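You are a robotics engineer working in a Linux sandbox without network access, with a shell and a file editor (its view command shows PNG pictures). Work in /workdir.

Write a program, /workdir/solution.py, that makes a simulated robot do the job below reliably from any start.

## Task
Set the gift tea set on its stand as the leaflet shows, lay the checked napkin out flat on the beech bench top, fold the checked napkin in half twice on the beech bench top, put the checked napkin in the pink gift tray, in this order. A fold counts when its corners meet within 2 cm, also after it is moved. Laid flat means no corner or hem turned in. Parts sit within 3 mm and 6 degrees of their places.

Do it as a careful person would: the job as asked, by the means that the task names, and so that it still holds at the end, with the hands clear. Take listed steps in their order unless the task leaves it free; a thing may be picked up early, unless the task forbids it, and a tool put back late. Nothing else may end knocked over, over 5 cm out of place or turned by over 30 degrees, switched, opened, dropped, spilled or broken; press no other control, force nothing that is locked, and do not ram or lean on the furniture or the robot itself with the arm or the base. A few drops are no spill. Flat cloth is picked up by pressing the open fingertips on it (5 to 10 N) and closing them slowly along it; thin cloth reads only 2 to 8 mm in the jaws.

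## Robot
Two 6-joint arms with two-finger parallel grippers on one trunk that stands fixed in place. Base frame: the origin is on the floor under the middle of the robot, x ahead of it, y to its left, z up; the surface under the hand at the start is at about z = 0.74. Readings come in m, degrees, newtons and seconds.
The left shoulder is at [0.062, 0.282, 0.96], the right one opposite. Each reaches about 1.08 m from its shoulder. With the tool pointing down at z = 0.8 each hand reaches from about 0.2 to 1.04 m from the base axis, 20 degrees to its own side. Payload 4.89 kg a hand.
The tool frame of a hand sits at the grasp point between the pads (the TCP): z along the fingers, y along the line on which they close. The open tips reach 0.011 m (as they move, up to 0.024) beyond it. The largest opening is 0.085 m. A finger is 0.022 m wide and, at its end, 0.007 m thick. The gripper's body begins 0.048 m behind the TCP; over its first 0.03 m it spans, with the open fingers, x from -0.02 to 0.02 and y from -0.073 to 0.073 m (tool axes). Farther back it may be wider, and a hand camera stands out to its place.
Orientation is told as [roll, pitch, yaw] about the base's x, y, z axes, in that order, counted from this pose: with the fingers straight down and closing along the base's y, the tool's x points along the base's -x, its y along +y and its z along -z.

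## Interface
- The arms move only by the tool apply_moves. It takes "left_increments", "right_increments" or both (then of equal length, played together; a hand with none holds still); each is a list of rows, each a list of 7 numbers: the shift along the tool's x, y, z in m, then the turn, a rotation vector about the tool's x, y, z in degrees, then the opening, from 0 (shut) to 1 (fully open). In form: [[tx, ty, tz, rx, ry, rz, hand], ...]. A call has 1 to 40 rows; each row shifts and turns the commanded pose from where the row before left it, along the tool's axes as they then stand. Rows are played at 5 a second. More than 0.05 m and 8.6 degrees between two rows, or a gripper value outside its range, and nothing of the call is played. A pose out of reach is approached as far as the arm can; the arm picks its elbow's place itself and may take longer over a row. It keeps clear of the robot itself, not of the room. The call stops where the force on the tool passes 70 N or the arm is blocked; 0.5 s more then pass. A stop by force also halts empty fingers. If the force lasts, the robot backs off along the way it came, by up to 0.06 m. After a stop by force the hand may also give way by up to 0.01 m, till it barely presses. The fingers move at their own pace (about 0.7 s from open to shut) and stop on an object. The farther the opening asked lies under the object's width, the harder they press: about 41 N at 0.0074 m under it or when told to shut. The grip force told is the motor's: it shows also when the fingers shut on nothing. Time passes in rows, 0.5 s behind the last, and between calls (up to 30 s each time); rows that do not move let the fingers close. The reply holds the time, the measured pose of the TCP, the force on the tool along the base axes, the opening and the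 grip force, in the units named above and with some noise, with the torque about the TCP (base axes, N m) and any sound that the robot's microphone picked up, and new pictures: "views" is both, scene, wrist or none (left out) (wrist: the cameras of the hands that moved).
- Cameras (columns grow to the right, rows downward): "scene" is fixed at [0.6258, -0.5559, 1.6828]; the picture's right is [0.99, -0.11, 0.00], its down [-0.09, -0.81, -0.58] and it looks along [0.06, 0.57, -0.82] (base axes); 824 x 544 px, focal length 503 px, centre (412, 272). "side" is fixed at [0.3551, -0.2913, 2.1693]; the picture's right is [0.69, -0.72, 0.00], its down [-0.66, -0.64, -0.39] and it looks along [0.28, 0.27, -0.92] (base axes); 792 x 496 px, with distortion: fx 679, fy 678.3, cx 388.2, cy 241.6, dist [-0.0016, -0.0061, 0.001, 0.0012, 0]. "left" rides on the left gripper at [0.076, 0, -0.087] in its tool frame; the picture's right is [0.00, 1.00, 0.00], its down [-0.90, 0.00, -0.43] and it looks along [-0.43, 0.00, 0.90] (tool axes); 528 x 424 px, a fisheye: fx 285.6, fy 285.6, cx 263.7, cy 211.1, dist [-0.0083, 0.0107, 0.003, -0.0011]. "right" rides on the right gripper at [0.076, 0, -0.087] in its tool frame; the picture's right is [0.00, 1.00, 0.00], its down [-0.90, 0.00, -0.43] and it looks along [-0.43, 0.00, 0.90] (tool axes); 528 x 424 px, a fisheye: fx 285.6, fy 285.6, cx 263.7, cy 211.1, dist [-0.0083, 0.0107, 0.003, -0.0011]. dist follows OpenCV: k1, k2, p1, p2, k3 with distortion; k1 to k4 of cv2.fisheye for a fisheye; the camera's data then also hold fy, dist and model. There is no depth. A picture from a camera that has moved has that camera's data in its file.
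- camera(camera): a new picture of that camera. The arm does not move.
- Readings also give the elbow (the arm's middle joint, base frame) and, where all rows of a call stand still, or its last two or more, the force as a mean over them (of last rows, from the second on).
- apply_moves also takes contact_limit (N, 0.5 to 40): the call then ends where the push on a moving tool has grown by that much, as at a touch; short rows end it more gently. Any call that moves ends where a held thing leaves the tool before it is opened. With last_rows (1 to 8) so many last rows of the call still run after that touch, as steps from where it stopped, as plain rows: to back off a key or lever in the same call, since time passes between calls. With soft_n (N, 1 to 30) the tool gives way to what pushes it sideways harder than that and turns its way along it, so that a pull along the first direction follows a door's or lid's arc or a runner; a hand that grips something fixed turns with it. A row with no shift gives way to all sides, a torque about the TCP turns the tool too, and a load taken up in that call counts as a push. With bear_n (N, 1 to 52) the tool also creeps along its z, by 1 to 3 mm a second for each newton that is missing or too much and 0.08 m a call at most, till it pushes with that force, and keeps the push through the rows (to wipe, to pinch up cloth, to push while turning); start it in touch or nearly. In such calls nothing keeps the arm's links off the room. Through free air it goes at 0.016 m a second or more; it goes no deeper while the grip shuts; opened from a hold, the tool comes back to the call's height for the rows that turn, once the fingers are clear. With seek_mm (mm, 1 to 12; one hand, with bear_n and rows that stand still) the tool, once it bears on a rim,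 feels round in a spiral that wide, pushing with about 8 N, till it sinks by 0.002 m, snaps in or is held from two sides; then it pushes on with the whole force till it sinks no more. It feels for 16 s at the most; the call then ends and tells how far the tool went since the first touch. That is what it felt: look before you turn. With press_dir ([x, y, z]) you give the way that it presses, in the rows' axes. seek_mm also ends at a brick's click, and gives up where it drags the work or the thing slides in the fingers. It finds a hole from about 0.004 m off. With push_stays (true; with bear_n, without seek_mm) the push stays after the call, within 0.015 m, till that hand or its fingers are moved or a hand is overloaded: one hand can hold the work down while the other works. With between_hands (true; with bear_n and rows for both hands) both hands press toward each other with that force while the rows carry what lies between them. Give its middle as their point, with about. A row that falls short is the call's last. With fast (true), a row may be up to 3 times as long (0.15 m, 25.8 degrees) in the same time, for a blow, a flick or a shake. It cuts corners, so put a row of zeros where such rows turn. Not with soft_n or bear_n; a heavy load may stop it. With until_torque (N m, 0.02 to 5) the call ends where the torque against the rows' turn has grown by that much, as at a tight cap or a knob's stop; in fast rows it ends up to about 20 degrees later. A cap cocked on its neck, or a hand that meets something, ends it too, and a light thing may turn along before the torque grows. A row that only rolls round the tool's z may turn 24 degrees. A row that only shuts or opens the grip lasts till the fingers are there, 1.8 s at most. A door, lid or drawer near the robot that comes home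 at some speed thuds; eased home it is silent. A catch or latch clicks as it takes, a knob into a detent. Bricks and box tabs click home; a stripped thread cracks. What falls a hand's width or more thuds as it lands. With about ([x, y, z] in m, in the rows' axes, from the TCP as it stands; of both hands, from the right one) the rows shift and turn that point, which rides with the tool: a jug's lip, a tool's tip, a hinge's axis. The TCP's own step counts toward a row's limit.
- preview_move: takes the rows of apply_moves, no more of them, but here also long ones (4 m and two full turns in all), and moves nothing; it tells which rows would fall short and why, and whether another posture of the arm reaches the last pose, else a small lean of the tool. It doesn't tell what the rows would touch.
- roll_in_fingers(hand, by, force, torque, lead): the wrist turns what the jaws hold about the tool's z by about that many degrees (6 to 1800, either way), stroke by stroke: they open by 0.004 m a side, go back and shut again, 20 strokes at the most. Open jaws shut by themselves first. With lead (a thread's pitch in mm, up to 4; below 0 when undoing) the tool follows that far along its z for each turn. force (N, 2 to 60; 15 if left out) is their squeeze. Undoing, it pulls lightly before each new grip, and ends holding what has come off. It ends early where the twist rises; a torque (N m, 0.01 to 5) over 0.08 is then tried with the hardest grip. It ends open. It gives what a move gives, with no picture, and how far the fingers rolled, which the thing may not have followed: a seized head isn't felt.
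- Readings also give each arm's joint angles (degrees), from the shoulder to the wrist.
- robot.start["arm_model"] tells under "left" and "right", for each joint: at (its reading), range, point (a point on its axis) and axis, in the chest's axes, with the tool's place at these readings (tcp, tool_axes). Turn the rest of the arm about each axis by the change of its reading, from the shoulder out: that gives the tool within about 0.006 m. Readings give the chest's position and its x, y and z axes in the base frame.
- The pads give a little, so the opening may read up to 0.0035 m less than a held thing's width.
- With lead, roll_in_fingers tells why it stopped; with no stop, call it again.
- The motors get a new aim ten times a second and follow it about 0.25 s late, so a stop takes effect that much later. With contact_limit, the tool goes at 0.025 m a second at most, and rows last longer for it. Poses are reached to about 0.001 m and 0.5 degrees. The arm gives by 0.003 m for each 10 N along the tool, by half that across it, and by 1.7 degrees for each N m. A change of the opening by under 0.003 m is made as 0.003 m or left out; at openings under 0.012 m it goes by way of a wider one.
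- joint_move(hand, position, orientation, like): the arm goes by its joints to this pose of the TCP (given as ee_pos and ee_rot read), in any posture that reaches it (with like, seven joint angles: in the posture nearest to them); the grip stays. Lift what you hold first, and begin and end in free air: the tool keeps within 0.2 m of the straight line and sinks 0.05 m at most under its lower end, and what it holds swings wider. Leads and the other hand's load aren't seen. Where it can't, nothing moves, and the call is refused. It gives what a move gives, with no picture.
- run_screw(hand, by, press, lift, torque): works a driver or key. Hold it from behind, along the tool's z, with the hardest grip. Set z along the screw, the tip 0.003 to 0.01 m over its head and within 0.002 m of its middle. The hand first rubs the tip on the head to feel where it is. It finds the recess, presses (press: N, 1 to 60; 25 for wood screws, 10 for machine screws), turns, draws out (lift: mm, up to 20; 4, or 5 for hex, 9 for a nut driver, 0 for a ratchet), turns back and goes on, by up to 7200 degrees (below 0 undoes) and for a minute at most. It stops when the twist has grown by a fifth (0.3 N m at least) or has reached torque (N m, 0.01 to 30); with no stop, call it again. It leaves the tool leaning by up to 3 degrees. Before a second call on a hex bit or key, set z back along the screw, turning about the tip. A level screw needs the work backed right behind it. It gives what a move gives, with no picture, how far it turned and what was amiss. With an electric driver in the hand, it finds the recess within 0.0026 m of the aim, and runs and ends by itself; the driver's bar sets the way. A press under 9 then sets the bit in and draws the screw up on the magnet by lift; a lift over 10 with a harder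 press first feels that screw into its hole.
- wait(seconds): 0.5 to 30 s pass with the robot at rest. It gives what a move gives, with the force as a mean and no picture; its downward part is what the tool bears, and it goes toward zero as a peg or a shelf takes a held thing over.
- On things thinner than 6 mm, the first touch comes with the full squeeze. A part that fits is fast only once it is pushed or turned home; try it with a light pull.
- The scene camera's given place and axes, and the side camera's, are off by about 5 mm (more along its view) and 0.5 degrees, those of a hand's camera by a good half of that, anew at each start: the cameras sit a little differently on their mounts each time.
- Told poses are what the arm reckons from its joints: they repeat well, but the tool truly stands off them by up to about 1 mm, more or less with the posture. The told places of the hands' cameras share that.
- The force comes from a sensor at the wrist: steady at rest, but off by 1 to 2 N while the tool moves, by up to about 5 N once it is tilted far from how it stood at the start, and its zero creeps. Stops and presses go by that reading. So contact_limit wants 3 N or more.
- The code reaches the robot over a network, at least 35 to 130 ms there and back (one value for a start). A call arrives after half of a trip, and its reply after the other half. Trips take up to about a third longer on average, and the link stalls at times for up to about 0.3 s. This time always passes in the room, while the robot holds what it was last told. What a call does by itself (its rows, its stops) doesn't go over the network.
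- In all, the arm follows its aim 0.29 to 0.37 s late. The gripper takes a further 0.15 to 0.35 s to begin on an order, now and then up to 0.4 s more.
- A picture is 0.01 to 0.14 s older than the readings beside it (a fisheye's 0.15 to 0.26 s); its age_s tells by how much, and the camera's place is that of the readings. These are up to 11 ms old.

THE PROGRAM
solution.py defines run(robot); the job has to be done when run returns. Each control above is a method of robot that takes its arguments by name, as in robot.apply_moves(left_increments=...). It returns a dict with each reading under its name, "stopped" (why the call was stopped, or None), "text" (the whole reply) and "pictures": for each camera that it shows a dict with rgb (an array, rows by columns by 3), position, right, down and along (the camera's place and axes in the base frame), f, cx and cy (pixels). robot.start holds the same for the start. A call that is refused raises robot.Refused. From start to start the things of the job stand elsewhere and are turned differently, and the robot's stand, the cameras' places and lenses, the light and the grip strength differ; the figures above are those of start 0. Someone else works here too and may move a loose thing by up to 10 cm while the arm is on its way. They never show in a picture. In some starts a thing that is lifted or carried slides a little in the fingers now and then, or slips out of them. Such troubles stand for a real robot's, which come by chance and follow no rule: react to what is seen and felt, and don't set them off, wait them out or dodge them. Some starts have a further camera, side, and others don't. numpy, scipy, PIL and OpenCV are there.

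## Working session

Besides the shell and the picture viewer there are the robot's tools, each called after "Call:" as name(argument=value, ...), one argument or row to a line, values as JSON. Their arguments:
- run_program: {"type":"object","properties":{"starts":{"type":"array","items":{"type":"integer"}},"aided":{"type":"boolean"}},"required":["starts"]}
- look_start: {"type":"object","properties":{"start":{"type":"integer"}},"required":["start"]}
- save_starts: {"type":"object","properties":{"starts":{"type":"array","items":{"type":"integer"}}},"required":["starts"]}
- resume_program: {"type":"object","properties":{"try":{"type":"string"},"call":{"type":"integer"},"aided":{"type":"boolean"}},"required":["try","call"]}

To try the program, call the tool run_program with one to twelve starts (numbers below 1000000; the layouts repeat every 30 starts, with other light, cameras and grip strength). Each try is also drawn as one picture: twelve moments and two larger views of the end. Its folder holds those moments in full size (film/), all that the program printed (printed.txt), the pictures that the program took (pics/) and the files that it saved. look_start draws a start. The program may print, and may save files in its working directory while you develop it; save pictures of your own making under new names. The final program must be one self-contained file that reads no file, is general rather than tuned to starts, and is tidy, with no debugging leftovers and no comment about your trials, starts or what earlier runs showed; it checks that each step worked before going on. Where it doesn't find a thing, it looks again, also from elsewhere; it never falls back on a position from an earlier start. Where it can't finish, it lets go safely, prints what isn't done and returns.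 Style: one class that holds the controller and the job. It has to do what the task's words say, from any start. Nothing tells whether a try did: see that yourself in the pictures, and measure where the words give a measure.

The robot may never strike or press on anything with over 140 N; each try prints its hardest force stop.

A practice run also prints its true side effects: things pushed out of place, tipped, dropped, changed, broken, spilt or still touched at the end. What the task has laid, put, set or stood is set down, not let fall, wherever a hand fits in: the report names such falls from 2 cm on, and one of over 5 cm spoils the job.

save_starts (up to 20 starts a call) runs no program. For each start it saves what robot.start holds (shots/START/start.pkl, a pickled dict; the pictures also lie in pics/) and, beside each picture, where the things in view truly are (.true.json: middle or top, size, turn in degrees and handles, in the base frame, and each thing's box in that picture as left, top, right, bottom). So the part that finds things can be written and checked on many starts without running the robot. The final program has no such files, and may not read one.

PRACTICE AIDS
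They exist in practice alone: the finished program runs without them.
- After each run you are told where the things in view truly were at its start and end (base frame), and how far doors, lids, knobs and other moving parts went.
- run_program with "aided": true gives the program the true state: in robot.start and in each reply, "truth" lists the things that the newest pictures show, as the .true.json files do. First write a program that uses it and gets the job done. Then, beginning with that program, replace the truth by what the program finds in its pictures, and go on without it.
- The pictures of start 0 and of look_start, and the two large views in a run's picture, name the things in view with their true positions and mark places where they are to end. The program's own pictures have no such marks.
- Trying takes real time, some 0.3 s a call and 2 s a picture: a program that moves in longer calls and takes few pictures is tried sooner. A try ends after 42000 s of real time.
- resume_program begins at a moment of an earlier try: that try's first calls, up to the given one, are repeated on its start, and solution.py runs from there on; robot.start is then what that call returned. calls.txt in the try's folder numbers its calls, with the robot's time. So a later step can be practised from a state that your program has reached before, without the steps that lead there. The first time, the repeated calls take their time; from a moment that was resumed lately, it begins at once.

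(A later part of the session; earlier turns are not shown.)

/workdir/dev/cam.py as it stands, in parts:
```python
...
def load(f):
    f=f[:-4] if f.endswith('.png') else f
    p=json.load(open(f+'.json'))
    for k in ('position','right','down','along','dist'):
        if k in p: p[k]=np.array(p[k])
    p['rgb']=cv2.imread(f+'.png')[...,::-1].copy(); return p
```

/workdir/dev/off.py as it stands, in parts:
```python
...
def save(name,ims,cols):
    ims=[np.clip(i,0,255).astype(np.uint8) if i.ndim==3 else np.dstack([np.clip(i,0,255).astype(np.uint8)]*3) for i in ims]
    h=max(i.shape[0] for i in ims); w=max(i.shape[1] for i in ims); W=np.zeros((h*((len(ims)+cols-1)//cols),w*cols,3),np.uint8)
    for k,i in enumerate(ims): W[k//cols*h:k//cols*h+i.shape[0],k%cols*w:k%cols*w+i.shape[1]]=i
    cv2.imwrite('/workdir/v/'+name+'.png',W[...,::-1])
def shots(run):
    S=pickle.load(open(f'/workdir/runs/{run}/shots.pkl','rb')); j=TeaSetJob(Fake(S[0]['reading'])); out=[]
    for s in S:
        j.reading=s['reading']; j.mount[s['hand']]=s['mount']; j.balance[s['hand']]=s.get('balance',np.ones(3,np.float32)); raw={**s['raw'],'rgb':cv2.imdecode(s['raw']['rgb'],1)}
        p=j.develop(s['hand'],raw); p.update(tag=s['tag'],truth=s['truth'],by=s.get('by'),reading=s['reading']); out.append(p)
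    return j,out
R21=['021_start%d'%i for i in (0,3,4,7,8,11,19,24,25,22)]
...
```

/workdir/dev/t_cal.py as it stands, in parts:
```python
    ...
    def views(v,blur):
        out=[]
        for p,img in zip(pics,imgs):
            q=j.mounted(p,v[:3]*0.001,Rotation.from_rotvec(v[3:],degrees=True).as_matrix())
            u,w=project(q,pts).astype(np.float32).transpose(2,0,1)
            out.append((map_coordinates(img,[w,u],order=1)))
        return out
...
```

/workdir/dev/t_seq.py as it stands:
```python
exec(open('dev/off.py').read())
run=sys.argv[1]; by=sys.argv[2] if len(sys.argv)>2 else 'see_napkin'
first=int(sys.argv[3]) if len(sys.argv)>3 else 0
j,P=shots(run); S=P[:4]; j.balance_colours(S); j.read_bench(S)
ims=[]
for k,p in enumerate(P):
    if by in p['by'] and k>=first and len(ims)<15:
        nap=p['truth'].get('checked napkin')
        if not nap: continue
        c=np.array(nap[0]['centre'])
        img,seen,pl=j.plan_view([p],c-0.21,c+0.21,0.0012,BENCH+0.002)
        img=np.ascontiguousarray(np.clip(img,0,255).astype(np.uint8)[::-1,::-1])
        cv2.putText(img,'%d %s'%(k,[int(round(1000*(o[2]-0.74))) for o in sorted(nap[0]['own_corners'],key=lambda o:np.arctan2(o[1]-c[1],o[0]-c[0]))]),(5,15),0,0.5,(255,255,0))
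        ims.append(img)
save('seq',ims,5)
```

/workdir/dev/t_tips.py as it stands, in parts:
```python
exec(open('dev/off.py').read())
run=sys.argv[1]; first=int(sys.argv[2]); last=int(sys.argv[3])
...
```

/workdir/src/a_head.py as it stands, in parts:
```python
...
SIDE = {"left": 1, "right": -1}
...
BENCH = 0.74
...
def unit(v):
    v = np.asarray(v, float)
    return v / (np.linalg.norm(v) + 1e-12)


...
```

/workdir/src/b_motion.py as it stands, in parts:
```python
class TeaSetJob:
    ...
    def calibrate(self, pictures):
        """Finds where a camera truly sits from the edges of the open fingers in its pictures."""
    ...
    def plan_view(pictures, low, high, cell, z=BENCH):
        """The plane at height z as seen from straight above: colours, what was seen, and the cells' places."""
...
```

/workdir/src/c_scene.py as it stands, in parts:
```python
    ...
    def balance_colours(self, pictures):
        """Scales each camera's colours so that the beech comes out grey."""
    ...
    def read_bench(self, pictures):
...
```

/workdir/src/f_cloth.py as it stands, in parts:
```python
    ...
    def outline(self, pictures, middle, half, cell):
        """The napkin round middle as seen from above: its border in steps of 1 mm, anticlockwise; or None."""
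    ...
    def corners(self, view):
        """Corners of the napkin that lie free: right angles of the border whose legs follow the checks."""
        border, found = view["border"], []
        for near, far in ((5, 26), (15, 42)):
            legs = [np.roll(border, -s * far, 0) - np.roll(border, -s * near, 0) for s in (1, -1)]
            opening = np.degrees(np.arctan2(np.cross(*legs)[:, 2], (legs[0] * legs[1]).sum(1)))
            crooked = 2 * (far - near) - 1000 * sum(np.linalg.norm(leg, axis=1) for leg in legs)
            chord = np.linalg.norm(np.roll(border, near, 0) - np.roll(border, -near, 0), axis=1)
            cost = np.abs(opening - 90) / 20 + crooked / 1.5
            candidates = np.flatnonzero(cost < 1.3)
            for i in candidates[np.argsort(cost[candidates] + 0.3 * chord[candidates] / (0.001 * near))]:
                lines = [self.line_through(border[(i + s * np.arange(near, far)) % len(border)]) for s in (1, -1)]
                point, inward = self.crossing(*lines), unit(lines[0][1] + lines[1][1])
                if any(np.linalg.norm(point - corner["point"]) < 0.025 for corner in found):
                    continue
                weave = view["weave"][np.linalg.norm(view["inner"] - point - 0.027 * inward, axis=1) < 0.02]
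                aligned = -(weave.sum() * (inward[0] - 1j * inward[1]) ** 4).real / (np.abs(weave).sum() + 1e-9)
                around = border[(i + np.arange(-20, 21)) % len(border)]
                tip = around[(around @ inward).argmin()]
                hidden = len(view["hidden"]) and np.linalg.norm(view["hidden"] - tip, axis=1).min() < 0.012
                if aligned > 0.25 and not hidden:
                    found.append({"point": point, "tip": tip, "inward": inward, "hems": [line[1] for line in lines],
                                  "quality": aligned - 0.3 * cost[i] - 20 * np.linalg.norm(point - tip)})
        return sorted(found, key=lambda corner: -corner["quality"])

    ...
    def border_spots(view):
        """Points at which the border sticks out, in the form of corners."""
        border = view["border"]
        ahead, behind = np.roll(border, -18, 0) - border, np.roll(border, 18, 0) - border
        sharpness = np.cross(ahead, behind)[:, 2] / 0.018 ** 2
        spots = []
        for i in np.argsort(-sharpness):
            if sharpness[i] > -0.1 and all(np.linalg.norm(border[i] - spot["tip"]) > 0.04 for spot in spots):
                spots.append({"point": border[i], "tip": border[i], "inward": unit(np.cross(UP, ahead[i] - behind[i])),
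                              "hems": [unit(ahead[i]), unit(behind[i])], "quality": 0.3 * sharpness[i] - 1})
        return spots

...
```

Call:
run_program(
  starts=[0,25,19,7,11,24],
  aided=true,
)

```text
start 0: the program ran to its end; ended at 270 s after 128 calls; force stops 0; side effects: ts tray was pushed out of place; picture: runs/027_start0/film.png
truly, at the start (base frame, m): tea set stand middle [0.565, 0.295, 0.747], turned -86.0 degrees; gift teapot middle [0.808, 0.175, 0.757], turned 9.0 degrees; coiled teapot lid middle [0.752, 0.293, 0.759], turned -90.0 degrees; gift teacup middle [0.757, 0.474, 0.756], turned 49.0 degrees; gift teacup middle [0.673, 0.411, 0.764], turned -32.0 degrees; gift teacup middle [0.68, 0.241, 0.764], turned -102.0 degrees; gift teacup middle [0.789, 0.416, 0.764], turned 83.0 degrees; checked napkin middle [0.654, 0.094, 0.761], its own corners [[0.59, 0.073, 0.74], [0.684, 0.013, 0.745], [0.765, 0.105, 0.741], [0.559, 0.181, 0.741]], 34% lying open; beech bench top top [0.83, 0.245, 0.74], turned -90.0 degrees; tray top [0.625, -0.258, 0.744], turned -87.0 degrees; pink gift tray middle [0.625, -0.258, 0.751], turned -87.0 degrees; board of tea things middle [0.72, 0.345, 0.746], turned -90.0 degrees
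truly, at the end (base frame, m): tea set stand middle [0.565, 0.295, 0.747], turned -86.0 degrees; gift teapot middle [0.815, 0.188, 0.756], turned 10.0 degrees; coiled teapot lid middle [0.752, 0.293, 0.759], turned -90.0 degrees; gift teacup middle [0.757, 0.474, 0.756], turned 49.0 degrees; gift teacup middle [0.673, 0.411, 0.764], turned -32.0 degrees; gift teacup middle [0.68, 0.241, 0.764], turned -102.0 degrees; gift teacup middle [0.789, 0.416, 0.764], turned 83.0 degrees; checked napkin middle [0.644, -0.117, 0.742], its own corners [[0.501, -0.183, 0.741], [0.509, -0.167, 0.755], [0.779, -0.189, 0.742], [0.788, -0.183, 0.747]], 50% lying open; beech bench top top [0.83, 0.245, 0.74], turned -90.0 degrees; tray top [1.008, -0.248, 0.744], turned -90.0 degrees; pink gift tray middle [1.008, -0.248, 0.751], turned -90.0 degrees; log house lawn middle [0.79, -0.245, 0.449], turned -90.0 degrees
Trouble('the left hand fell short of its place')

start 25: the program ran to its end; ended at 513 s after 237 calls; force stops 0; side effects: ts tray was pushed out of place; picture: runs/027_start25/film.png
truly, at the start (base frame, m): tea set stand middle [0.497, 0.329, 0.747], turned -74.0 degrees; gift teapot middle [0.717, 0.409, 0.777], turned -6.0 degrees; coiled teapot lid middle [0.702, 0.343, 0.759], turned -90.0 degrees; gift teacup middle [0.733, 0.521, 0.758], turned -39.0 degrees; gift teacup middle [0.634, 0.425, 0.764], turned -90.0 degrees; gift teacup middle [0.634, 0.367, 0.764], turned -90.0 degrees; gift teacup middle [0.587, 0.485, 0.757], turned -62.0 degrees; checked napkin middle [0.652, 0.143, 0.757], its own corners [[0.586, 0.147, 0.741], [0.7, 0.094, 0.744], [0.76, 0.119, 0.741], [0.587, 0.24, 0.741]], 29% lying open; beech bench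 top top [0.78, 0.295, 0.74], turned -90.0 degrees; tray top [0.589, -0.106, 0.744], turned -98.0 degrees; pink gift tray middle [0.589, -0.106, 0.751], turned -98.0 degrees; board of tea things middle [0.67, 0.395, 0.746], turned -90.0 degrees
truly, at the end (base frame, m): tea set stand middle [0.497, 0.329, 0.747], turned -74.0 degrees; gift teapot middle [0.717, 0.409, 0.777], turned -6.0 degrees; coiled teapot lid middle [0.702, 0.343, 0.759], turned -90.0 degrees; gift teacup middle [0.733, 0.521, 0.758], turned -39.0 degrees; gift teacup middle [0.634, 0.425, 0.764], turned -90.0 degrees; gift teacup middle [0.634, 0.367, 0.764], turned -90.0 degrees; gift teacup middle [0.587, 0.485, 0.757], turned -62.0 degrees; checked napkin middle [0.591, -0.03, 0.742], its own corners [[0.455, -0.182, 0.747], [0.448, 0.082, 0.741], [0.725, 0.12, 0.751], [0.72, -0.142, 0.753]], 94% lying open; beech bench top top [0.78, 0.295, 0.74], turned -90.0 degrees; tray top [0.954, -0.194, 0.744], turned -90.0 degrees; pink gift tray middle [0.954, -0.194, 0.751], turned -90.0 degrees; board of tea things middle [0.67, 0.395, 0.746], turned -90.0 degrees; tea set leaflet middle [0.997, 0.34, 0.873], turned -104.0 degrees; log house lawn middle [0.74, -0.195, 0.449], turned -90.0 degrees
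Trouble('the napkin could not be laid flat')

start 19: the program ran to its end; ended at 348 s after 146 calls; force stops 0; side effects: ts tray was pushed out of place; picture: runs/027_start19/film.png
truly, at the start (base frame, m): tea set stand middle [0.37, 0.16, 0.747], turned -87.0 degrees; gift teapot middle [0.672, 0.07, 0.756], turned 71.0 degrees; coiled teapot lid middle [0.602, 0.143, 0.759], turned -90.0 degrees; gift teacup middle [0.601, 0.212, 0.764], turned -160.0 degrees; gift teacup middle [0.533, 0.206, 0.764], turned -1.0 degrees; gift teacup middle [0.651, 0.316, 0.758], turned -141.0 degrees; gift teacup middle [0.534, 0.142, 0.764], turned -44.0 degrees; checked napkin middle [0.527, -0.059, 0.76], its own corners [[0.471, -0.066, 0.741], [0.57, -0.075, 0.741], [0.639, -0.041, 0.741], [0.446, 0.038, 0.741]], 28% lying open; beech bench top top [0.68, 0.095, 0.74], turned -90.0 degrees; tray top [0.482, -0.384, 0.744], turned -82.0 degrees; board of tea things middle [0.57, 0.195, 0.746], turned -90.0 degrees; tea set leaflet middle [0.872, 0.0, 0.873], turned -104.0 degrees; pink gift tray middle [0.482, -0.384, 0.751], turned -82.0 degrees
truly, at the end (base frame, m): tea set stand middle [0.37, 0.16, 0.747], turned -87.0 degrees; gift teapot middle [0.672, 0.071, 0.756], turned 75.0 degrees; coiled teapot lid middle [0.602, 0.143, 0.759], turned -90.0 degrees; gift teacup middle [0.601, 0.212, 0.764], turned -160.0 degrees; gift teacup middle [0.533, 0.206, 0.764], turned -1.0 degrees; gift teacup middle [0.651, 0.316, 0.758], turned -141.0 degrees; gift teacup middle [0.534, 0.142, 0.764], turned -44.0 degrees; checked napkin middle [0.559, -0.098, 0.745], its own corners [[0.642, -0.049, 0.743], [0.55, -0.159, 0.757], [0.635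, -0.034, 0.748], [0.638, -0.044, 0.754]], 26% lying open; beech bench top top [0.68, 0.095, 0.74], turned -90.0 degrees; tray top [0.854, -0.395, 0.744], turned -90.0 degrees; tea set leaflet middle [0.872, 0.0, 0.873], turned -104.0 degrees; board of tea things middle [0.57, 0.195, 0.746], turned -90.0 degrees; pink gift tray middle [0.854, -0.395, 0.751], turned -90.0 degrees
Trouble('the right hand fell short of its place')

start 7: the program ran to its end; ended at 190 s after 79 calls; force stops 0; side effects: ts tray was pushed out of place; picture: runs/027_start7/film.png
truly, at the start (base frame, m): tea set stand middle [0.527, 0.438, 0.747], turned -99.0 degrees; gift teapot middle [0.864, 0.465, 0.761], turned -101.0 degrees; coiled teapot lid middle [0.826, 0.341, 0.748], turned -32.0 degrees; gift teacup middle [0.637, 0.512, 0.757], turned 57.0 degrees; gift teacup middle [0.789, 0.286, 0.764], turned 132.0 degrees; gift teacup middle [0.669, 0.371, 0.764], turned -177.0 degrees; gift teacup middle [0.745, 0.34, 0.764], turned -179.0 degrees; checked napkin middle [0.661, 0.104, 0.758], its own corners [[0.612, 0.091, 0.743], [0.716, 0.054, 0.741], [0.759, 0.141, 0.741], [0.572, 0.182, 0.741]], 27% lying open; beech bench top top [0.83, 0.295, 0.74], turned -90.0 degrees; tray top [0.655, -0.167, 0.744], turned -84.0 degrees; pink gift tray middle [0.655, -0.167, 0.751], turned -84.0 degrees; board of tea things middle [0.72, 0.395, 0.746], turned -90.0 degrees
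truly, at the end (base frame, m): tea set stand middle [0.527, 0.438, 0.747], turned -99.0 degrees; gift teapot middle [0.864, 0.465, 0.761], turned -101.0 degrees; coiled teapot lid middle [0.826, 0.341, 0.748], turned -32.0 degrees; gift teacup middle [0.637, 0.512, 0.757], turned 57.0 degrees; gift teacup middle [0.789, 0.286, 0.764], turned 132.0 degrees; gift teacup middle [0.669, 0.371, 0.764], turned -177.0 degrees; gift teacup middle [0.745, 0.34, 0.764], turned -179.0 degrees; checked napkin middle [0.65, -0.085, 0.742], its own corners [[0.501, -0.152, 0.741], [0.791, -0.149, 0.751], [0.78, -0.148, 0.759], [0.516, -0.14, 0.755]], 49% lying open; beech bench top top [0.83, 0.295, 0.74], turned -90.0 degrees; tray top [1.006, -0.196, 0.744], turned -90.0 degrees; pink gift tray middle [1.006, -0.196, 0.751], turned -90.0 degrees
Trouble('the left hand fell short of its place')

start 11: the program ran to its end; ended at 511 s after 242 calls; force stops 0; side effects: ts tray was pushed out of place; picture: runs/027_start11/film.png
truly, at the start (base frame, m): tea set stand middle [0.547, 0.324, 0.747], turned 89.0 degrees; gift teapot middle [0.771, 0.421, 0.777], turned 100.0 degrees; coiled teapot lid middle [0.752, 0.293, 0.759], turned -90.0 degrees; gift teacup middle [0.721, 0.472, 0.756], turned 45.0 degrees; gift teacup middle [0.748, 0.247, 0.764], turned 176.0 degrees; gift teacup middle [0.651, 0.456, 0.764], turned 143.0 degrees; gift teacup middle [0.684, 0.259, 0.764], turned -90.0 degrees; checked napkin middle [0.725, 0.069, 0.757], its own corners [[0.648, 0.063, 0.742], [0.753, 0.003, 0.742], [0.857, 0.048, 0.741], [0.661, 0.177, 0.741]], 31% lying open; beech bench top top [0.83, 0.245, 0.74], turned -90.0 degrees; tray top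 [0.624, -0.191, 0.744], turned -121.0 degrees; pink gift tray middle [0.624, -0.191, 0.751], turned -121.0 degrees; board of tea things middle [0.72, 0.345, 0.746], turned -90.0 degrees
truly, at the end (base frame, m): tea set stand middle [0.547, 0.324, 0.747], turned 89.0 degrees; gift teapot middle [0.771, 0.421, 0.777], turned 100.0 degrees; coiled teapot lid middle [0.752, 0.293, 0.759], turned -90.0 degrees; gift teacup middle [0.721, 0.472, 0.756], turned 45.0 degrees; gift teacup middle [0.748, 0.247, 0.764], turned 176.0 degrees; gift teacup middle [0.651, 0.456, 0.764], turned 143.0 degrees; gift teacup middle [0.684, 0.259, 0.764], turned -90.0 degrees; checked napkin middle [0.648, -0.034, 0.741], its own corners [[0.513, -0.189, 0.741], [0.775, -0.14, 0.753], [0.777, 0.125, 0.741], [0.504, 0.082, 0.75]], 97% lying open; beech bench top top [0.83, 0.245, 0.74], turned -90.0 degrees; tray top [1.004, -0.245, 0.744], turned -90.0 degrees; board of tea things middle [0.72, 0.345, 0.746], turned -90.0 degrees; pink gift tray middle [1.004, -0.245, 0.751], turned -90.0 degrees; tea set leaflet middle [1.041, 0.246, 0.873], turned -80.0 degrees
Trouble('the napkin could not be laid flat')

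start 24: the program ran to its end; ended at 309 s after 136 calls; force stops 0; side effects: ts tray was pushed out of place; picture: runs/027_start24/film.png
truly, at the start (base frame, m): tea set stand middle [0.536, 0.322, 0.747], turned 58.0 degrees; gift teapot middle [0.759, 0.503, 0.758], turned 4.0 degrees; coiled teapot lid middle [0.752, 0.293, 0.759], turned -90.0 degrees; gift teacup middle [0.639, 0.463, 0.758], turned 51.0 degrees; gift teacup middle [0.743, 0.349, 0.764], turned 95.0 degrees; gift teacup middle [0.684, 0.41, 0.764], turned 173.0 degrees; gift teacup middle [0.739, 0.237, 0.764], turned -19.0 degrees; checked napkin middle [0.656, 0.107, 0.758], its own corners [[0.598, 0.101, 0.741], [0.677, 0.03, 0.743], [0.755, 0.092, 0.741], [0.591, 0.214, 0.741]], 29% lying open; beech bench top top [0.83, 0.245, 0.74], turned -90.0 degrees; tray top [0.621, -0.122, 0.744], turned -100.0 degrees; pink gift tray middle [0.621, -0.122, 0.751], turned -100.0 degrees; board of tea things middle [0.72, 0.345, 0.746], turned -90.0 degrees
truly, at the end (base frame, m): tea set stand middle [0.536, 0.322, 0.747], turned 58.0 degrees; gift teapot middle [0.759, 0.503, 0.758], turned 4.0 degrees; coiled teapot lid middle [0.752, 0.293, 0.759], turned -90.0 degrees; gift teacup middle [0.639, 0.463, 0.758], turned 51.0 degrees; gift teacup middle [0.743, 0.349, 0.764], turned 95.0 degrees; gift teacup middle [0.684, 0.41, 0.764], turned 173.0 degrees; gift teacup middle [0.739, 0.237, 0.764], turned -19.0 degrees; checked napkin middle [0.644, -0.106, 0.743], its own corners [[0.781, -0.165, 0.742], [0.774, -0.161, 0.756], [0.508, -0.183, 0.747], [0.499, -0.162, 0.753]], 49% lying open; beech bench top top [0.83, 0.245, 0.74], turned -90.0 degrees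; tray top [1.004, -0.245, 0.744], turned -90.0 degrees; pink gift tray middle [1.004, -0.245, 0.751], turned -90.0 degrees
Trouble('the left hand fell short of its place')
```

```bash
cd /workdir && for s in 0 7 24 19; do echo == $s; grep -E "NAP|costs|shape|Traceback" runs/027_start$s/log.txt | sed -E 's/ +File "solution.py", line [0-9]+, in / >/g; s/ {2,}[^>]*//g' | cut -c1-260; done; for s in 25 11; do echo == $s; grep -E " area|TROUBLE" runs/027_start$s/log.txt | cut -c1-200; done
```

```text
== 0
237.2 #117 NAP flat [[499, -181, 1], [508, 96, 4], [791, 92, 5], [785, -188, 8]] [277, 280, 283, 286, 397, 400] 0.99
237.2 #117 costs {0: 60.00022919388625, 2: 45.000343790126095, 3: 45.000229194130476}
268.5 #126 NAP released 3 [[501, -183, 1], [509, -167, 15], [779, -189, 2], [788, -183, 7]] [12, 23, 271, 278, 280, 287] 0.5
270.4 #128 Traceback (most recent call last): >run>main>see_napkin>look>park>go>move>.Trouble: the left hand fell short of its place
== 7
156.6 #71 NAP flat [[497, -156, 1], [787, -149, 8], [786, 136, 2], [498, 128, 1]] [284, 285, 288, 290, 400, 411] 0.98
156.6 #71 costs {0: 45.000229194130476, 2: 75.00000000140656, 3: 45.000343790126095}
189.9 #79 Traceback (most recent call last): >run>main>fold>let_go>move>.Trouble: the left hand fell short of its place
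== 24
275.4 #126 NAP flat [[781, -166, 3], [778, 113, 9], [489, 115, 1], [504, -167, 18]] [277, 279, 283, 289, 392, 405] 0.98
275.4 #126 costs {0: 45.000229194130476, 1: 60.00022919388625, 3: 45.000343790126095}
307.6 #135 NAP released 0 [[781, -165, 2], [774, -161, 16], [508, -183, 7], [499, -162, 13]] [16, 24, 267, 274, 275, 282] 0.49
308.7 #136 Traceback (most recent call last): >run>main>see_napkin>look>park>go>move>.Trouble: the left hand fell short of its place
== 19
256.4 #114 NAP flat [[636, -36, 9], [626, -309, 5], [340, -308, 1], [351, -20, 1]] [273, 286, 286, 288, 399, 402] 0.99
256.4 #114 costs {0: 45.000343790126095, 1: 86.0003437901261, 2: 237.00022919388624, 3: 136.00011459789062}
285.5 #123 NAP released 0 [[642, -40, 8], [615, -314, 4], [618, -300, 26], [623, -48, 17]] [22, 26, 252, 262, 266, 275] 0.5
319.9 #136 NAP settled [[642, -40, 7], [617, -316, 1], [627, -313, 6], [639, -32, 13]] [10, 12, 273, 277, 281, 285] 0.5
323.1 #138 shape {'points': ([[ 0.4979, -0.021 ,
348.2 #146 Traceback (most recent call last): >run>main>fold>let_go>move>.Trouble: the right hand fell short of its place
== 25
39.6 #19 area 0.282 (([0.0406, 0.0423, 0.004 , 0.0361]), 0.0401, ([0.2528, 0.1911, 0.0864, 0.2241]))
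56.5 #25 TROUBLE a pinch came up empty time_s: 56.5left_ee_pos: [0.7472, 0.1452, 0.7789]left_ee_rot: [-0.2, -19.8, -144.3]left_contact_force: [0.5, 0.3, -1.2]left_ft_torque: [-0.08, 0.13, -0.02]left_o
69.2 #30 area 0.314 (([0.0348, 0.0471, 0.0146, 0.0503]), 0.049, ([0.2498, 0.1649, 0.139 , 0.2454]))
104.6 #40 area 0.276 (([0.0533, 0.003 , 0.0427, 0.0008]), 0.0961, ([0.2431, 0.2116, 0.1721, 0.1734]))
167.0 #73 area 0.466 (([0.0053, 0.0082, 0.0048, 0.0038]), 0.066, ([0.1775, 0.1795, 0.241 , 0.2274]))
211.2 #90 area 0.759 (([0.0756, 0.0169, 0.0227, 0.0008]), 0.1295, ([0.373 , 0.3008, 0.2588, 0.2162]))
258.4 #113 area 0.87 (([0.0067, 0.0162, 0.0015, 0.0182]), 0.0129, ([0.2981, 0.2649, 0.2782, 0.2858]))
312.6 #138 area 0.901 (([0.0105, 0.0145, 0.001 , 0.0251]), 0.0213, ([0.2817, 0.2797, 0.2942, 0.3001]))
366.3 #163 area 0.897 (([0.0164, 0.0081, 0.0161, 0.0042]), 0.0124, ([0.2745, 0.3007, 0.2876, 0.2843]))
416.5 #188 area 0.91 (([0.0066, 0.0128, 0.0052, 0.0248]), 0.0149, ([0.2789, 0.2833, 0.2953, 0.2998]))
469.2 #215 area 0.912 (([0.0054, 0.0143, 0.0077, 0.0173]), 0.0128, ([0.2955, 0.2935, 0.2932, 0.2727]))
== 11
41.6 #19 area 0.306 (([0.0355, 0.0646, 0.0065, 0.0855]), 0.083, ([0.2867, 0.2118, 0.143 , 0.3047]))
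84.2 #36 area 0.817 (([0.0025, 0.0413, 0.0312, 0.0401]), 0.0657, ([0.3306, 0.2769, 0.2287, 0.3036]))
129.8 #57 area 0.932 (([0.012 , 0.0096, 0.001 , 0.0282]), 0.0184, ([0.2929, 0.2917, 0.2902, 0.2885]))
178.0 #80 area 0.95 (([0.0077, 0.009 , 0.0089, 0.0329]), 0.0125, ([0.2914, 0.2924, 0.2954, 0.2963]))
225.7 #103 area 0.955 (([0.0069, 0.0148, 0.0085, 0.0305]), 0.0126, ([0.2937, 0.2951, 0.2955, 0.2944]))
268.7 #122 area 0.958 (([0.0043, 0.0122, 0.0073, 0.0329]), 0.0126, ([0.2942, 0.2924, 0.2954, 0.2976]))
314.8 #147 area 0.944 (([0.0095, 0.015 , 0.0106, 0.0292]), 0.0157, ([0.296 , 0.2968, 0.2889, 0.2917]))
363.5 #170 area 0.936 (([0.0094, 0.0136, 0.0039, 0.0283]), 0.0135, ([0.2932, 0.2881, 0.2928, 0.2921]))
414.5 #195 area 0.938 (([0.0066, 0.0138, 0.0067, 0.0311]), 0.0175, ([0.291 , 0.2927, 0.2918, 0.2917]))
467.5 #220 area 0.935 (([0.0056, 0.0135, 0.0021, 0.0284]), 0.0156, ([0.2938, 0.2887, 0.2928, 0.2892]))
```

View /workdir/runs/027_start0/film.png

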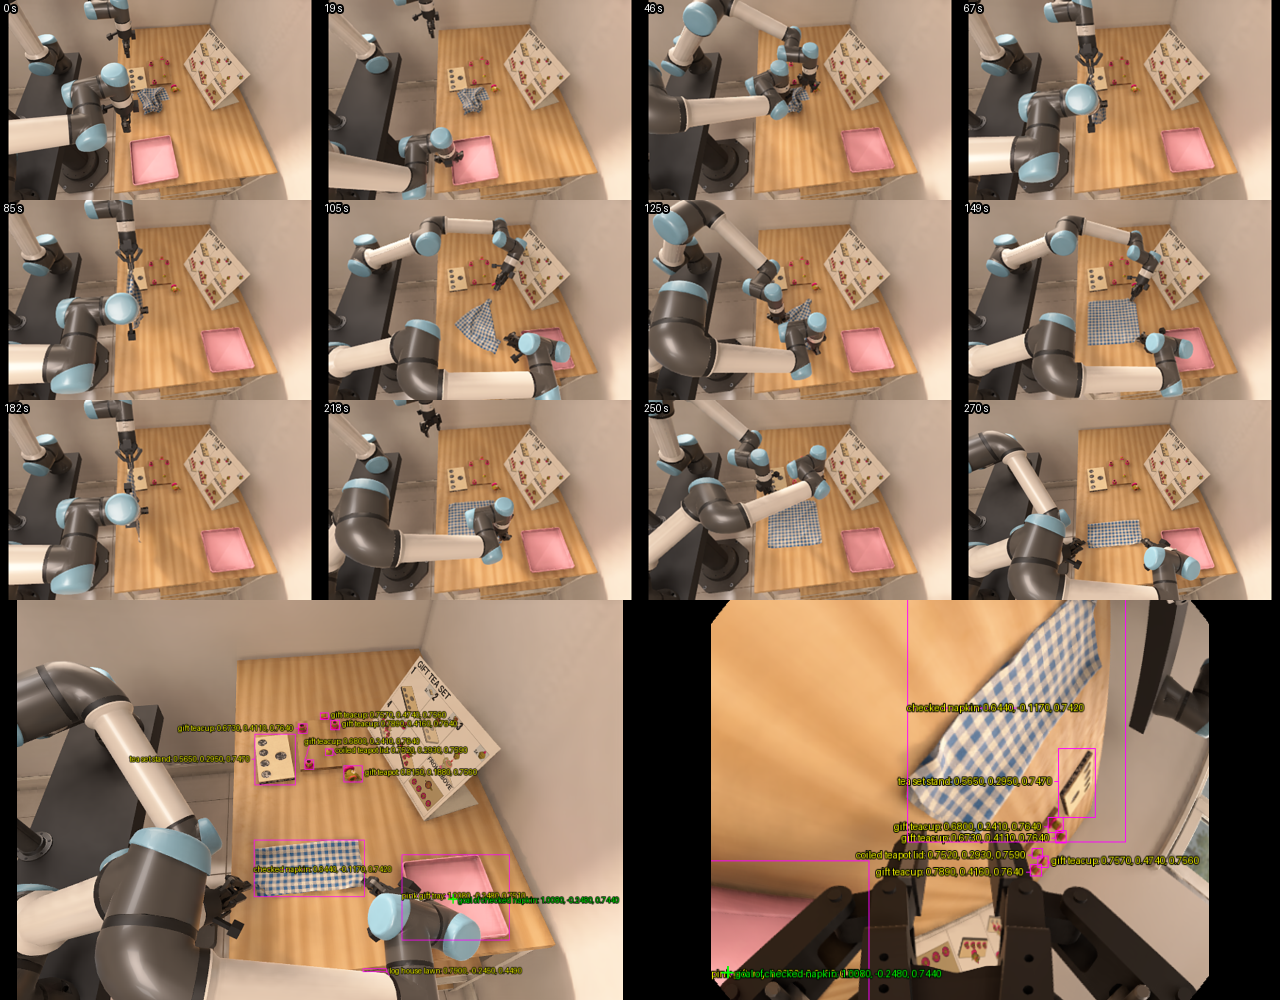

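```bash
cd /workdir && python3 dev/t_seq.py 027_start11 && cp v/seq.png v/seq0.png && python3 dev/t_seq.py 027_start25 && cp v/seq.png v/seq25.png && python3 dev/t_tips.py 027_start11 10 40 | head -9 && python3 -c "
import cv2,numpy as np
a,b=[cv2.imread('v/%s.png'%n) for n in ('seq0','seq25')]
cv2.imwrite('v/seq.png',np.vstack([a[:700],b[350:700]]))"
```

```text
12 in  1 h 2 lack 0 | in 45 h14 lack27 | in  7 h 8 lack11 | in  8 h 4 lack10 0.95 [293. 292. 290. 288.]
15 in  9 h 5 lack 9 | in  6 h 1 lack 8 | in 37 h14 lack33 | in  8 h10 lack 7 0.98 [292. 292. 295. 296.]
18 in  9 h 1 lack 8 | in 39 h13 lack30 | in  3 h 6 lack 6 | in 19 h10 lack14 0.98 [294. 295. 295. 294.]
21 in 17 h 9 lack12 | in  6 h 4 lack 7 | in 42 h12 lack32 | in  4 h 8 lack 3 0.99 [294. 293. 295. 297.]
24 in 10 h 1 lack10 | in 39 h12 lack29 | in  6 h 2 lack 9 | in 19 h11 lack14 0.97 [296. 297. 289. 292.]
27 in 19 h 8 lack13 | in  7 h12 lack 3 | in 37 h12 lack28 | in  9 h 9 lack 9 0.97 [293. 288. 293. 292.]
30 in  7 h 1 lack 6 | in 40 h12 lack30 | in  4 h 1 lack 6 | in 17 h11 lack13 0.97 [291. 292. 292. 292.]
33 in 19 h 9 lack13 | in  5 h11 lack 1 | in 36 h13 lack28 | in  8 h12 lack 5 0.96 [294. 288. 293. 289.]
[{'name': 'checked napkin', 'centre': [0.65, 0.006, 0.741], 'corners': [[0.51, -0.121, 0.741], [0.779, -0.149, 0.751], [0.767, 0.142, 0.741], [0.524, 0.162, 0.752]], 'top_z': 0.753, 'own_corners': [[0.779, -0.149, 0.751], [0.506, -0.111, 0.749], [0.524, 0.162, 0.752], [0.778, 0.11, 0.753]], 'lies_open': 0.96}]
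```

View /workdir/v/seq.png

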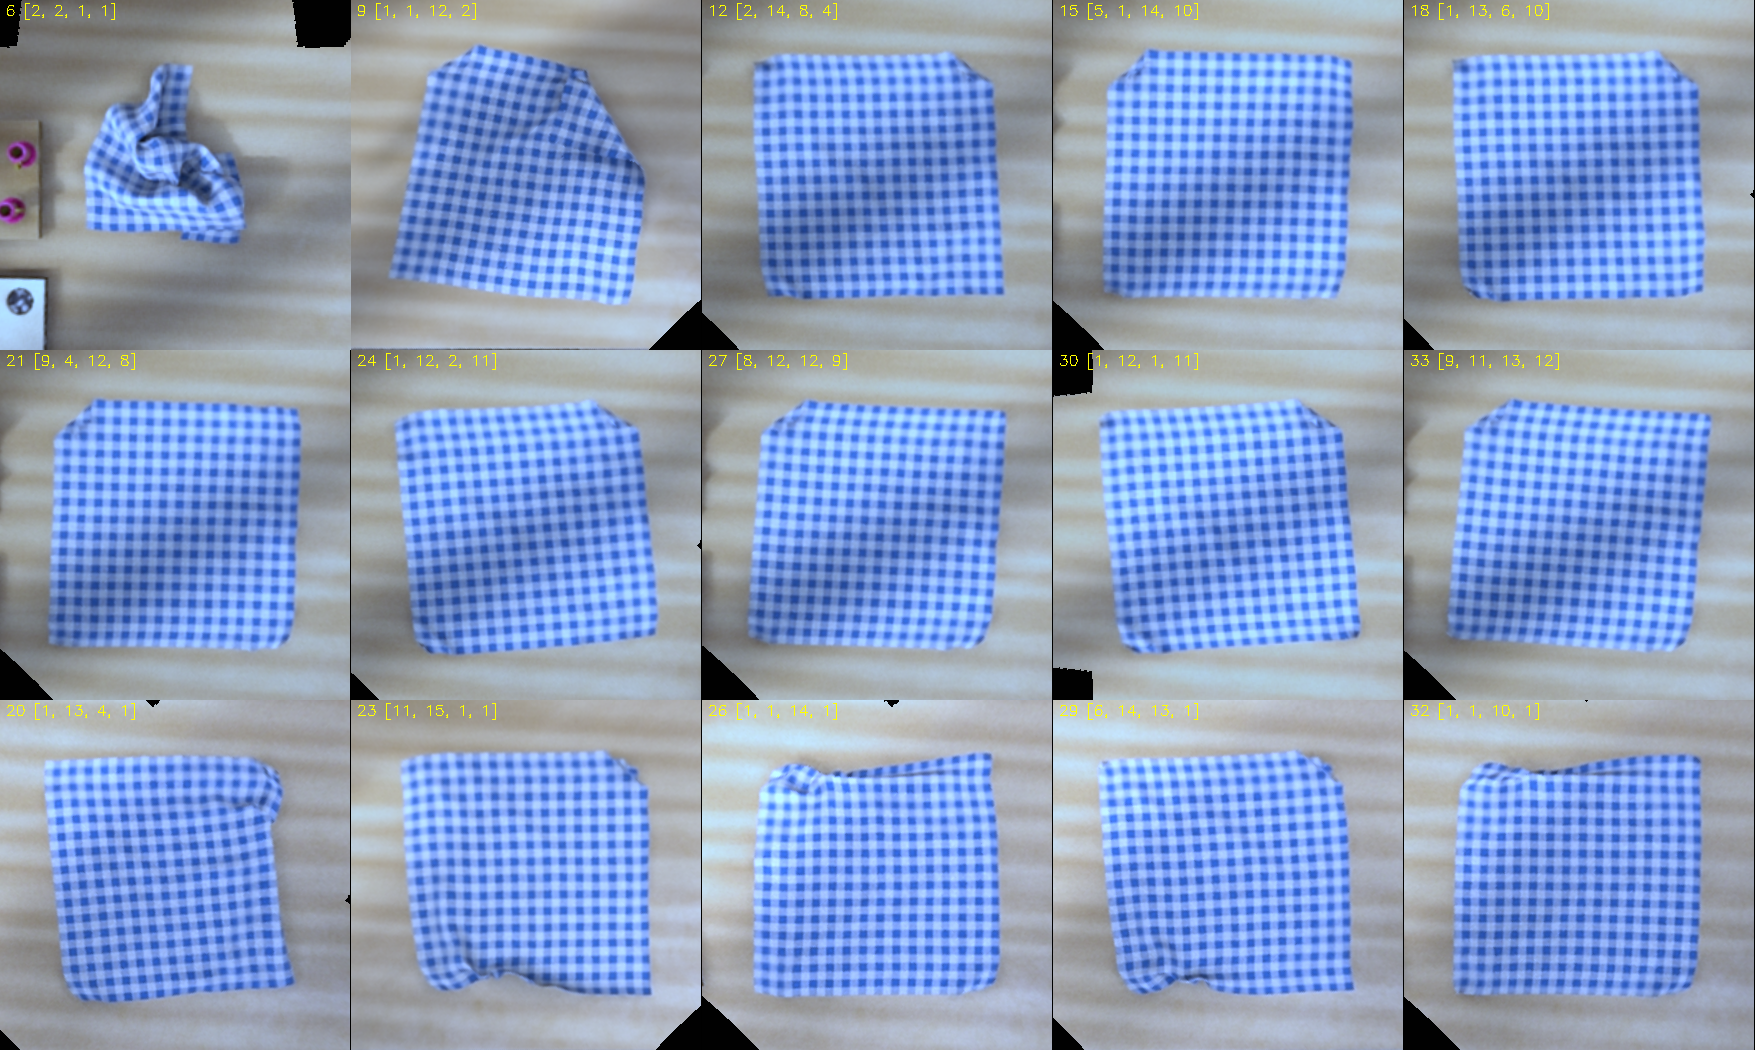

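```bash
cd /workdir && cat > dev/t_first.py <<'E'
exec(open('dev/off.py').read())
runs=R21+['027_start%d'%i for i in (0,25,19,7,11,24)]+['026_start3']
ims=[]
for run in runs[:4]+runs[4:10][::1]+runs[10:15]:
    j,P=shots(run); S=P[:4]; j.balance_colours(S); 
    for h in SIDE: j.calibrate([p for p in S if p['hand']==h])
    j.read_bench(S)
    Q=[p for p in P if p['by'] and 'see_napkin' in p['by']][:1] or S
    nap=[p['truth']['checked napkin'][0] for p in Q if 'checked napkin' in p['truth']][0]
    c=np.array(nap['centre']); cell=0.0008; H=0.14
    v=j.outline(Q,c,0.3,0.00125)
    img,seen,pl=j.plan_view(Q,c-H,c+H,cell,BENCH+0.002); img=np.ascontiguousarray(np.clip(img,0,255).astype(np.uint8)[::-1,::-1])
    px=lambda q:(int((c[1]+H-q[1])/cell),int((c[0]+H-q[0])/cell))
    for k,o in enumerate(nap['own_corners']): cv2.circle(img,px(o),5,(255,0,0),2); cv2.putText(img,str(k),px(o),0,0.6,(255,0,0),2)
    for q in j.corners(v):
        cv2.line(img,px(q['point']),px(q['point']+0.02*q['inward']),(255,255,0),2); cv2.putText(img,'%.2f'%q['quality'],px(q['point']-0.012*q['inward']),0,0.45,(255,255,0))
    cv2.putText(img,run[4:],(5,15),0,0.5,(255,255,0)); ims.append(img)
save('seq',ims,5)
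E
python3 dev/t_first.py
```

```text
(no output)
```

View /workdir/v/seq.png

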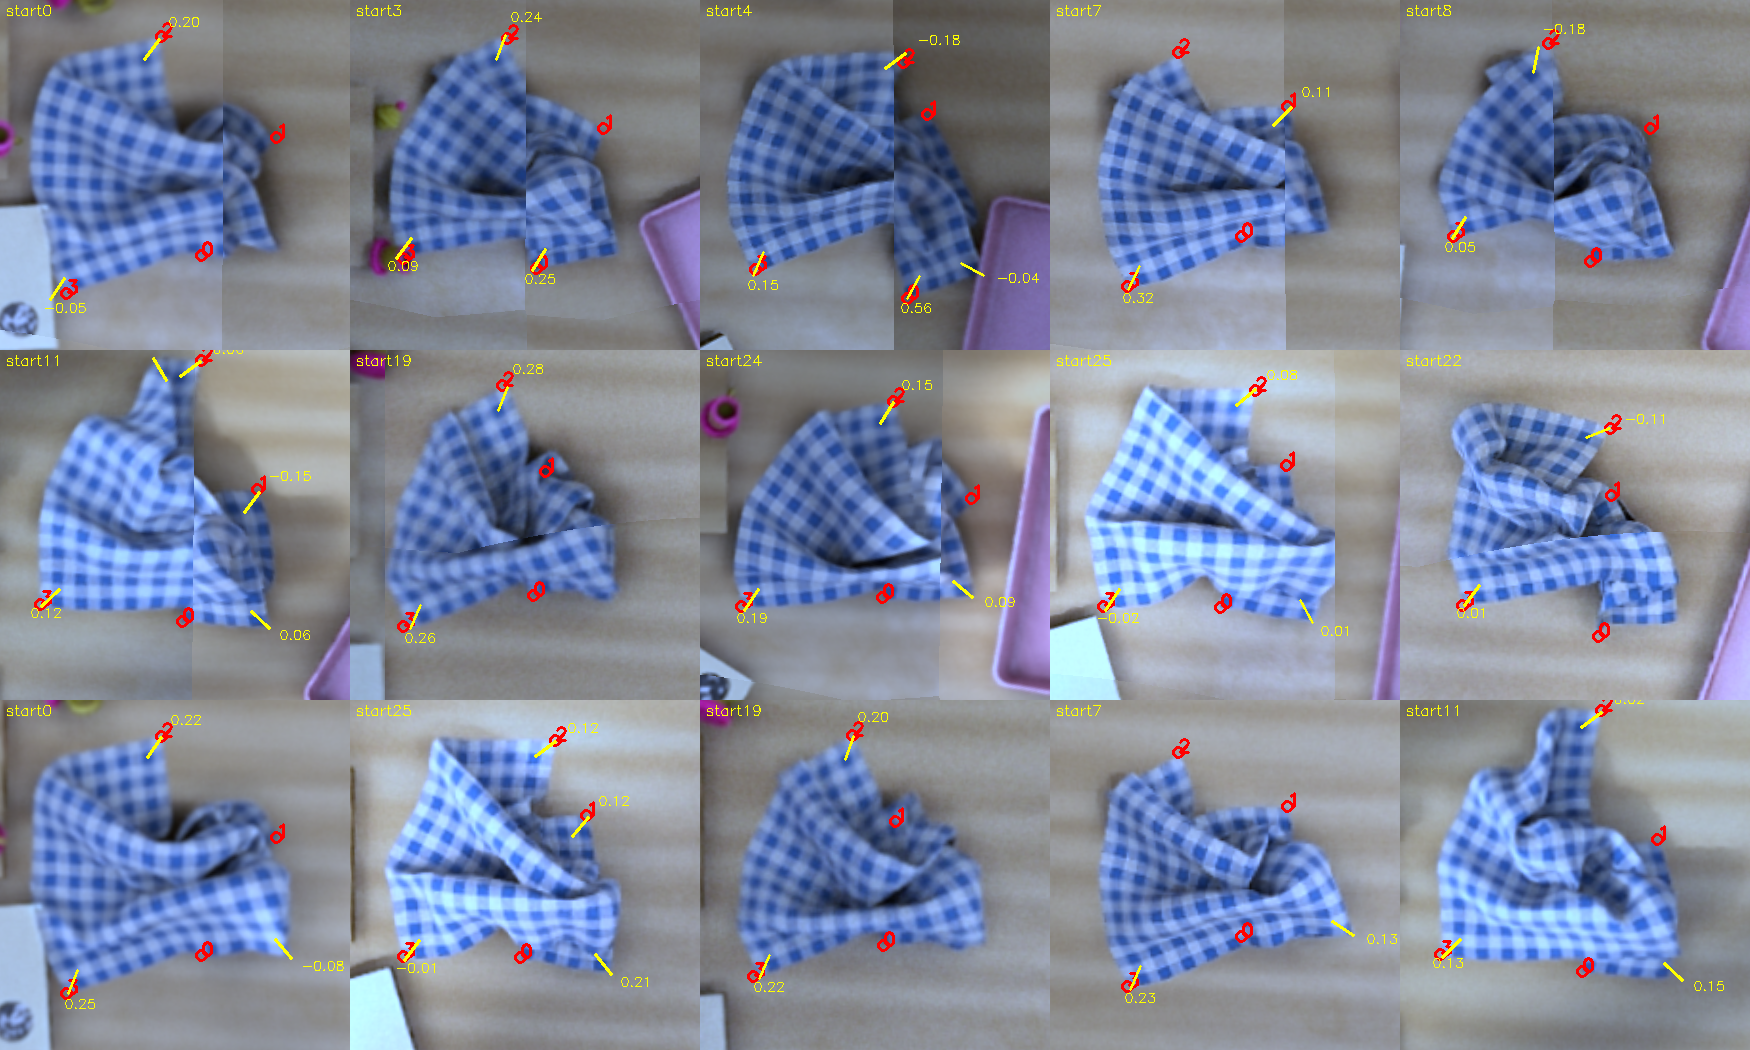

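```bash
cd /workdir && python3 - <<'E'
p='src/f_cloth.py'; s=open(p).read()
s=s.replace('''found.append({"point": point, "tip": tip, "inward": inward, "hems": [line[1] for line in lines],''','''found.append({"point": point, "tip": tip, "inward": inward, "hems": [line[1] for line in lines], "index": i,''')
s=s.replace('''"hems": [unit(ahead[i]), unit(behind[i])], "quality"''','''"hems": [unit(ahead[i]), unit(behind[i])], "index": i, "quality"''')
open(p,'w').write(s)
E
cat > dev/t_pair0.py <<'E'
exec(open('dev/off.py').read())
import os
out=[]
runs=R21+[os.path.basename(r) for r in sorted(glob.glob('runs/02[267]_*')) if os.path.exists(r+'/shots.pkl')]
for run in runs:
    j,P=shots(run); S=P[:4]
    if not any(p['balance'] is not None for p in []): pass
    raw=pickle.load(open(f'runs/{run}/shots.pkl','rb'))
    j.balance={h:np.ones(3,np.float32) for h in SIDE}; j.balance_colours(S)
    for h in SIDE: j.calibrate([p for p in S if p['hand']==h])
    j.read_bench(S)
    groups=[S] if run in R21 else [[p] for p in P if p['by'] and 'see_napkin' in p['by']]
    for Q in groups:
        nap=[p['truth']['checked napkin'][0] for p in Q if 'checked napkin' in p['truth']]
        if not nap or nap[0]['lies_open']>0.9: continue
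        v=j.outline(Q,np.array(nap[0]['centre']),0.3,0.00125)
        if v and len(v['cut'])<10: out.append((run,v,nap[0]))
    print(run,len(out))
pickle.dump(out,open('v/views.pkl','wb'))
E
python3 dev/t_pair0.py | tail -3
```

```text
027_start24 64
027_start25 70
027_start7 72
```

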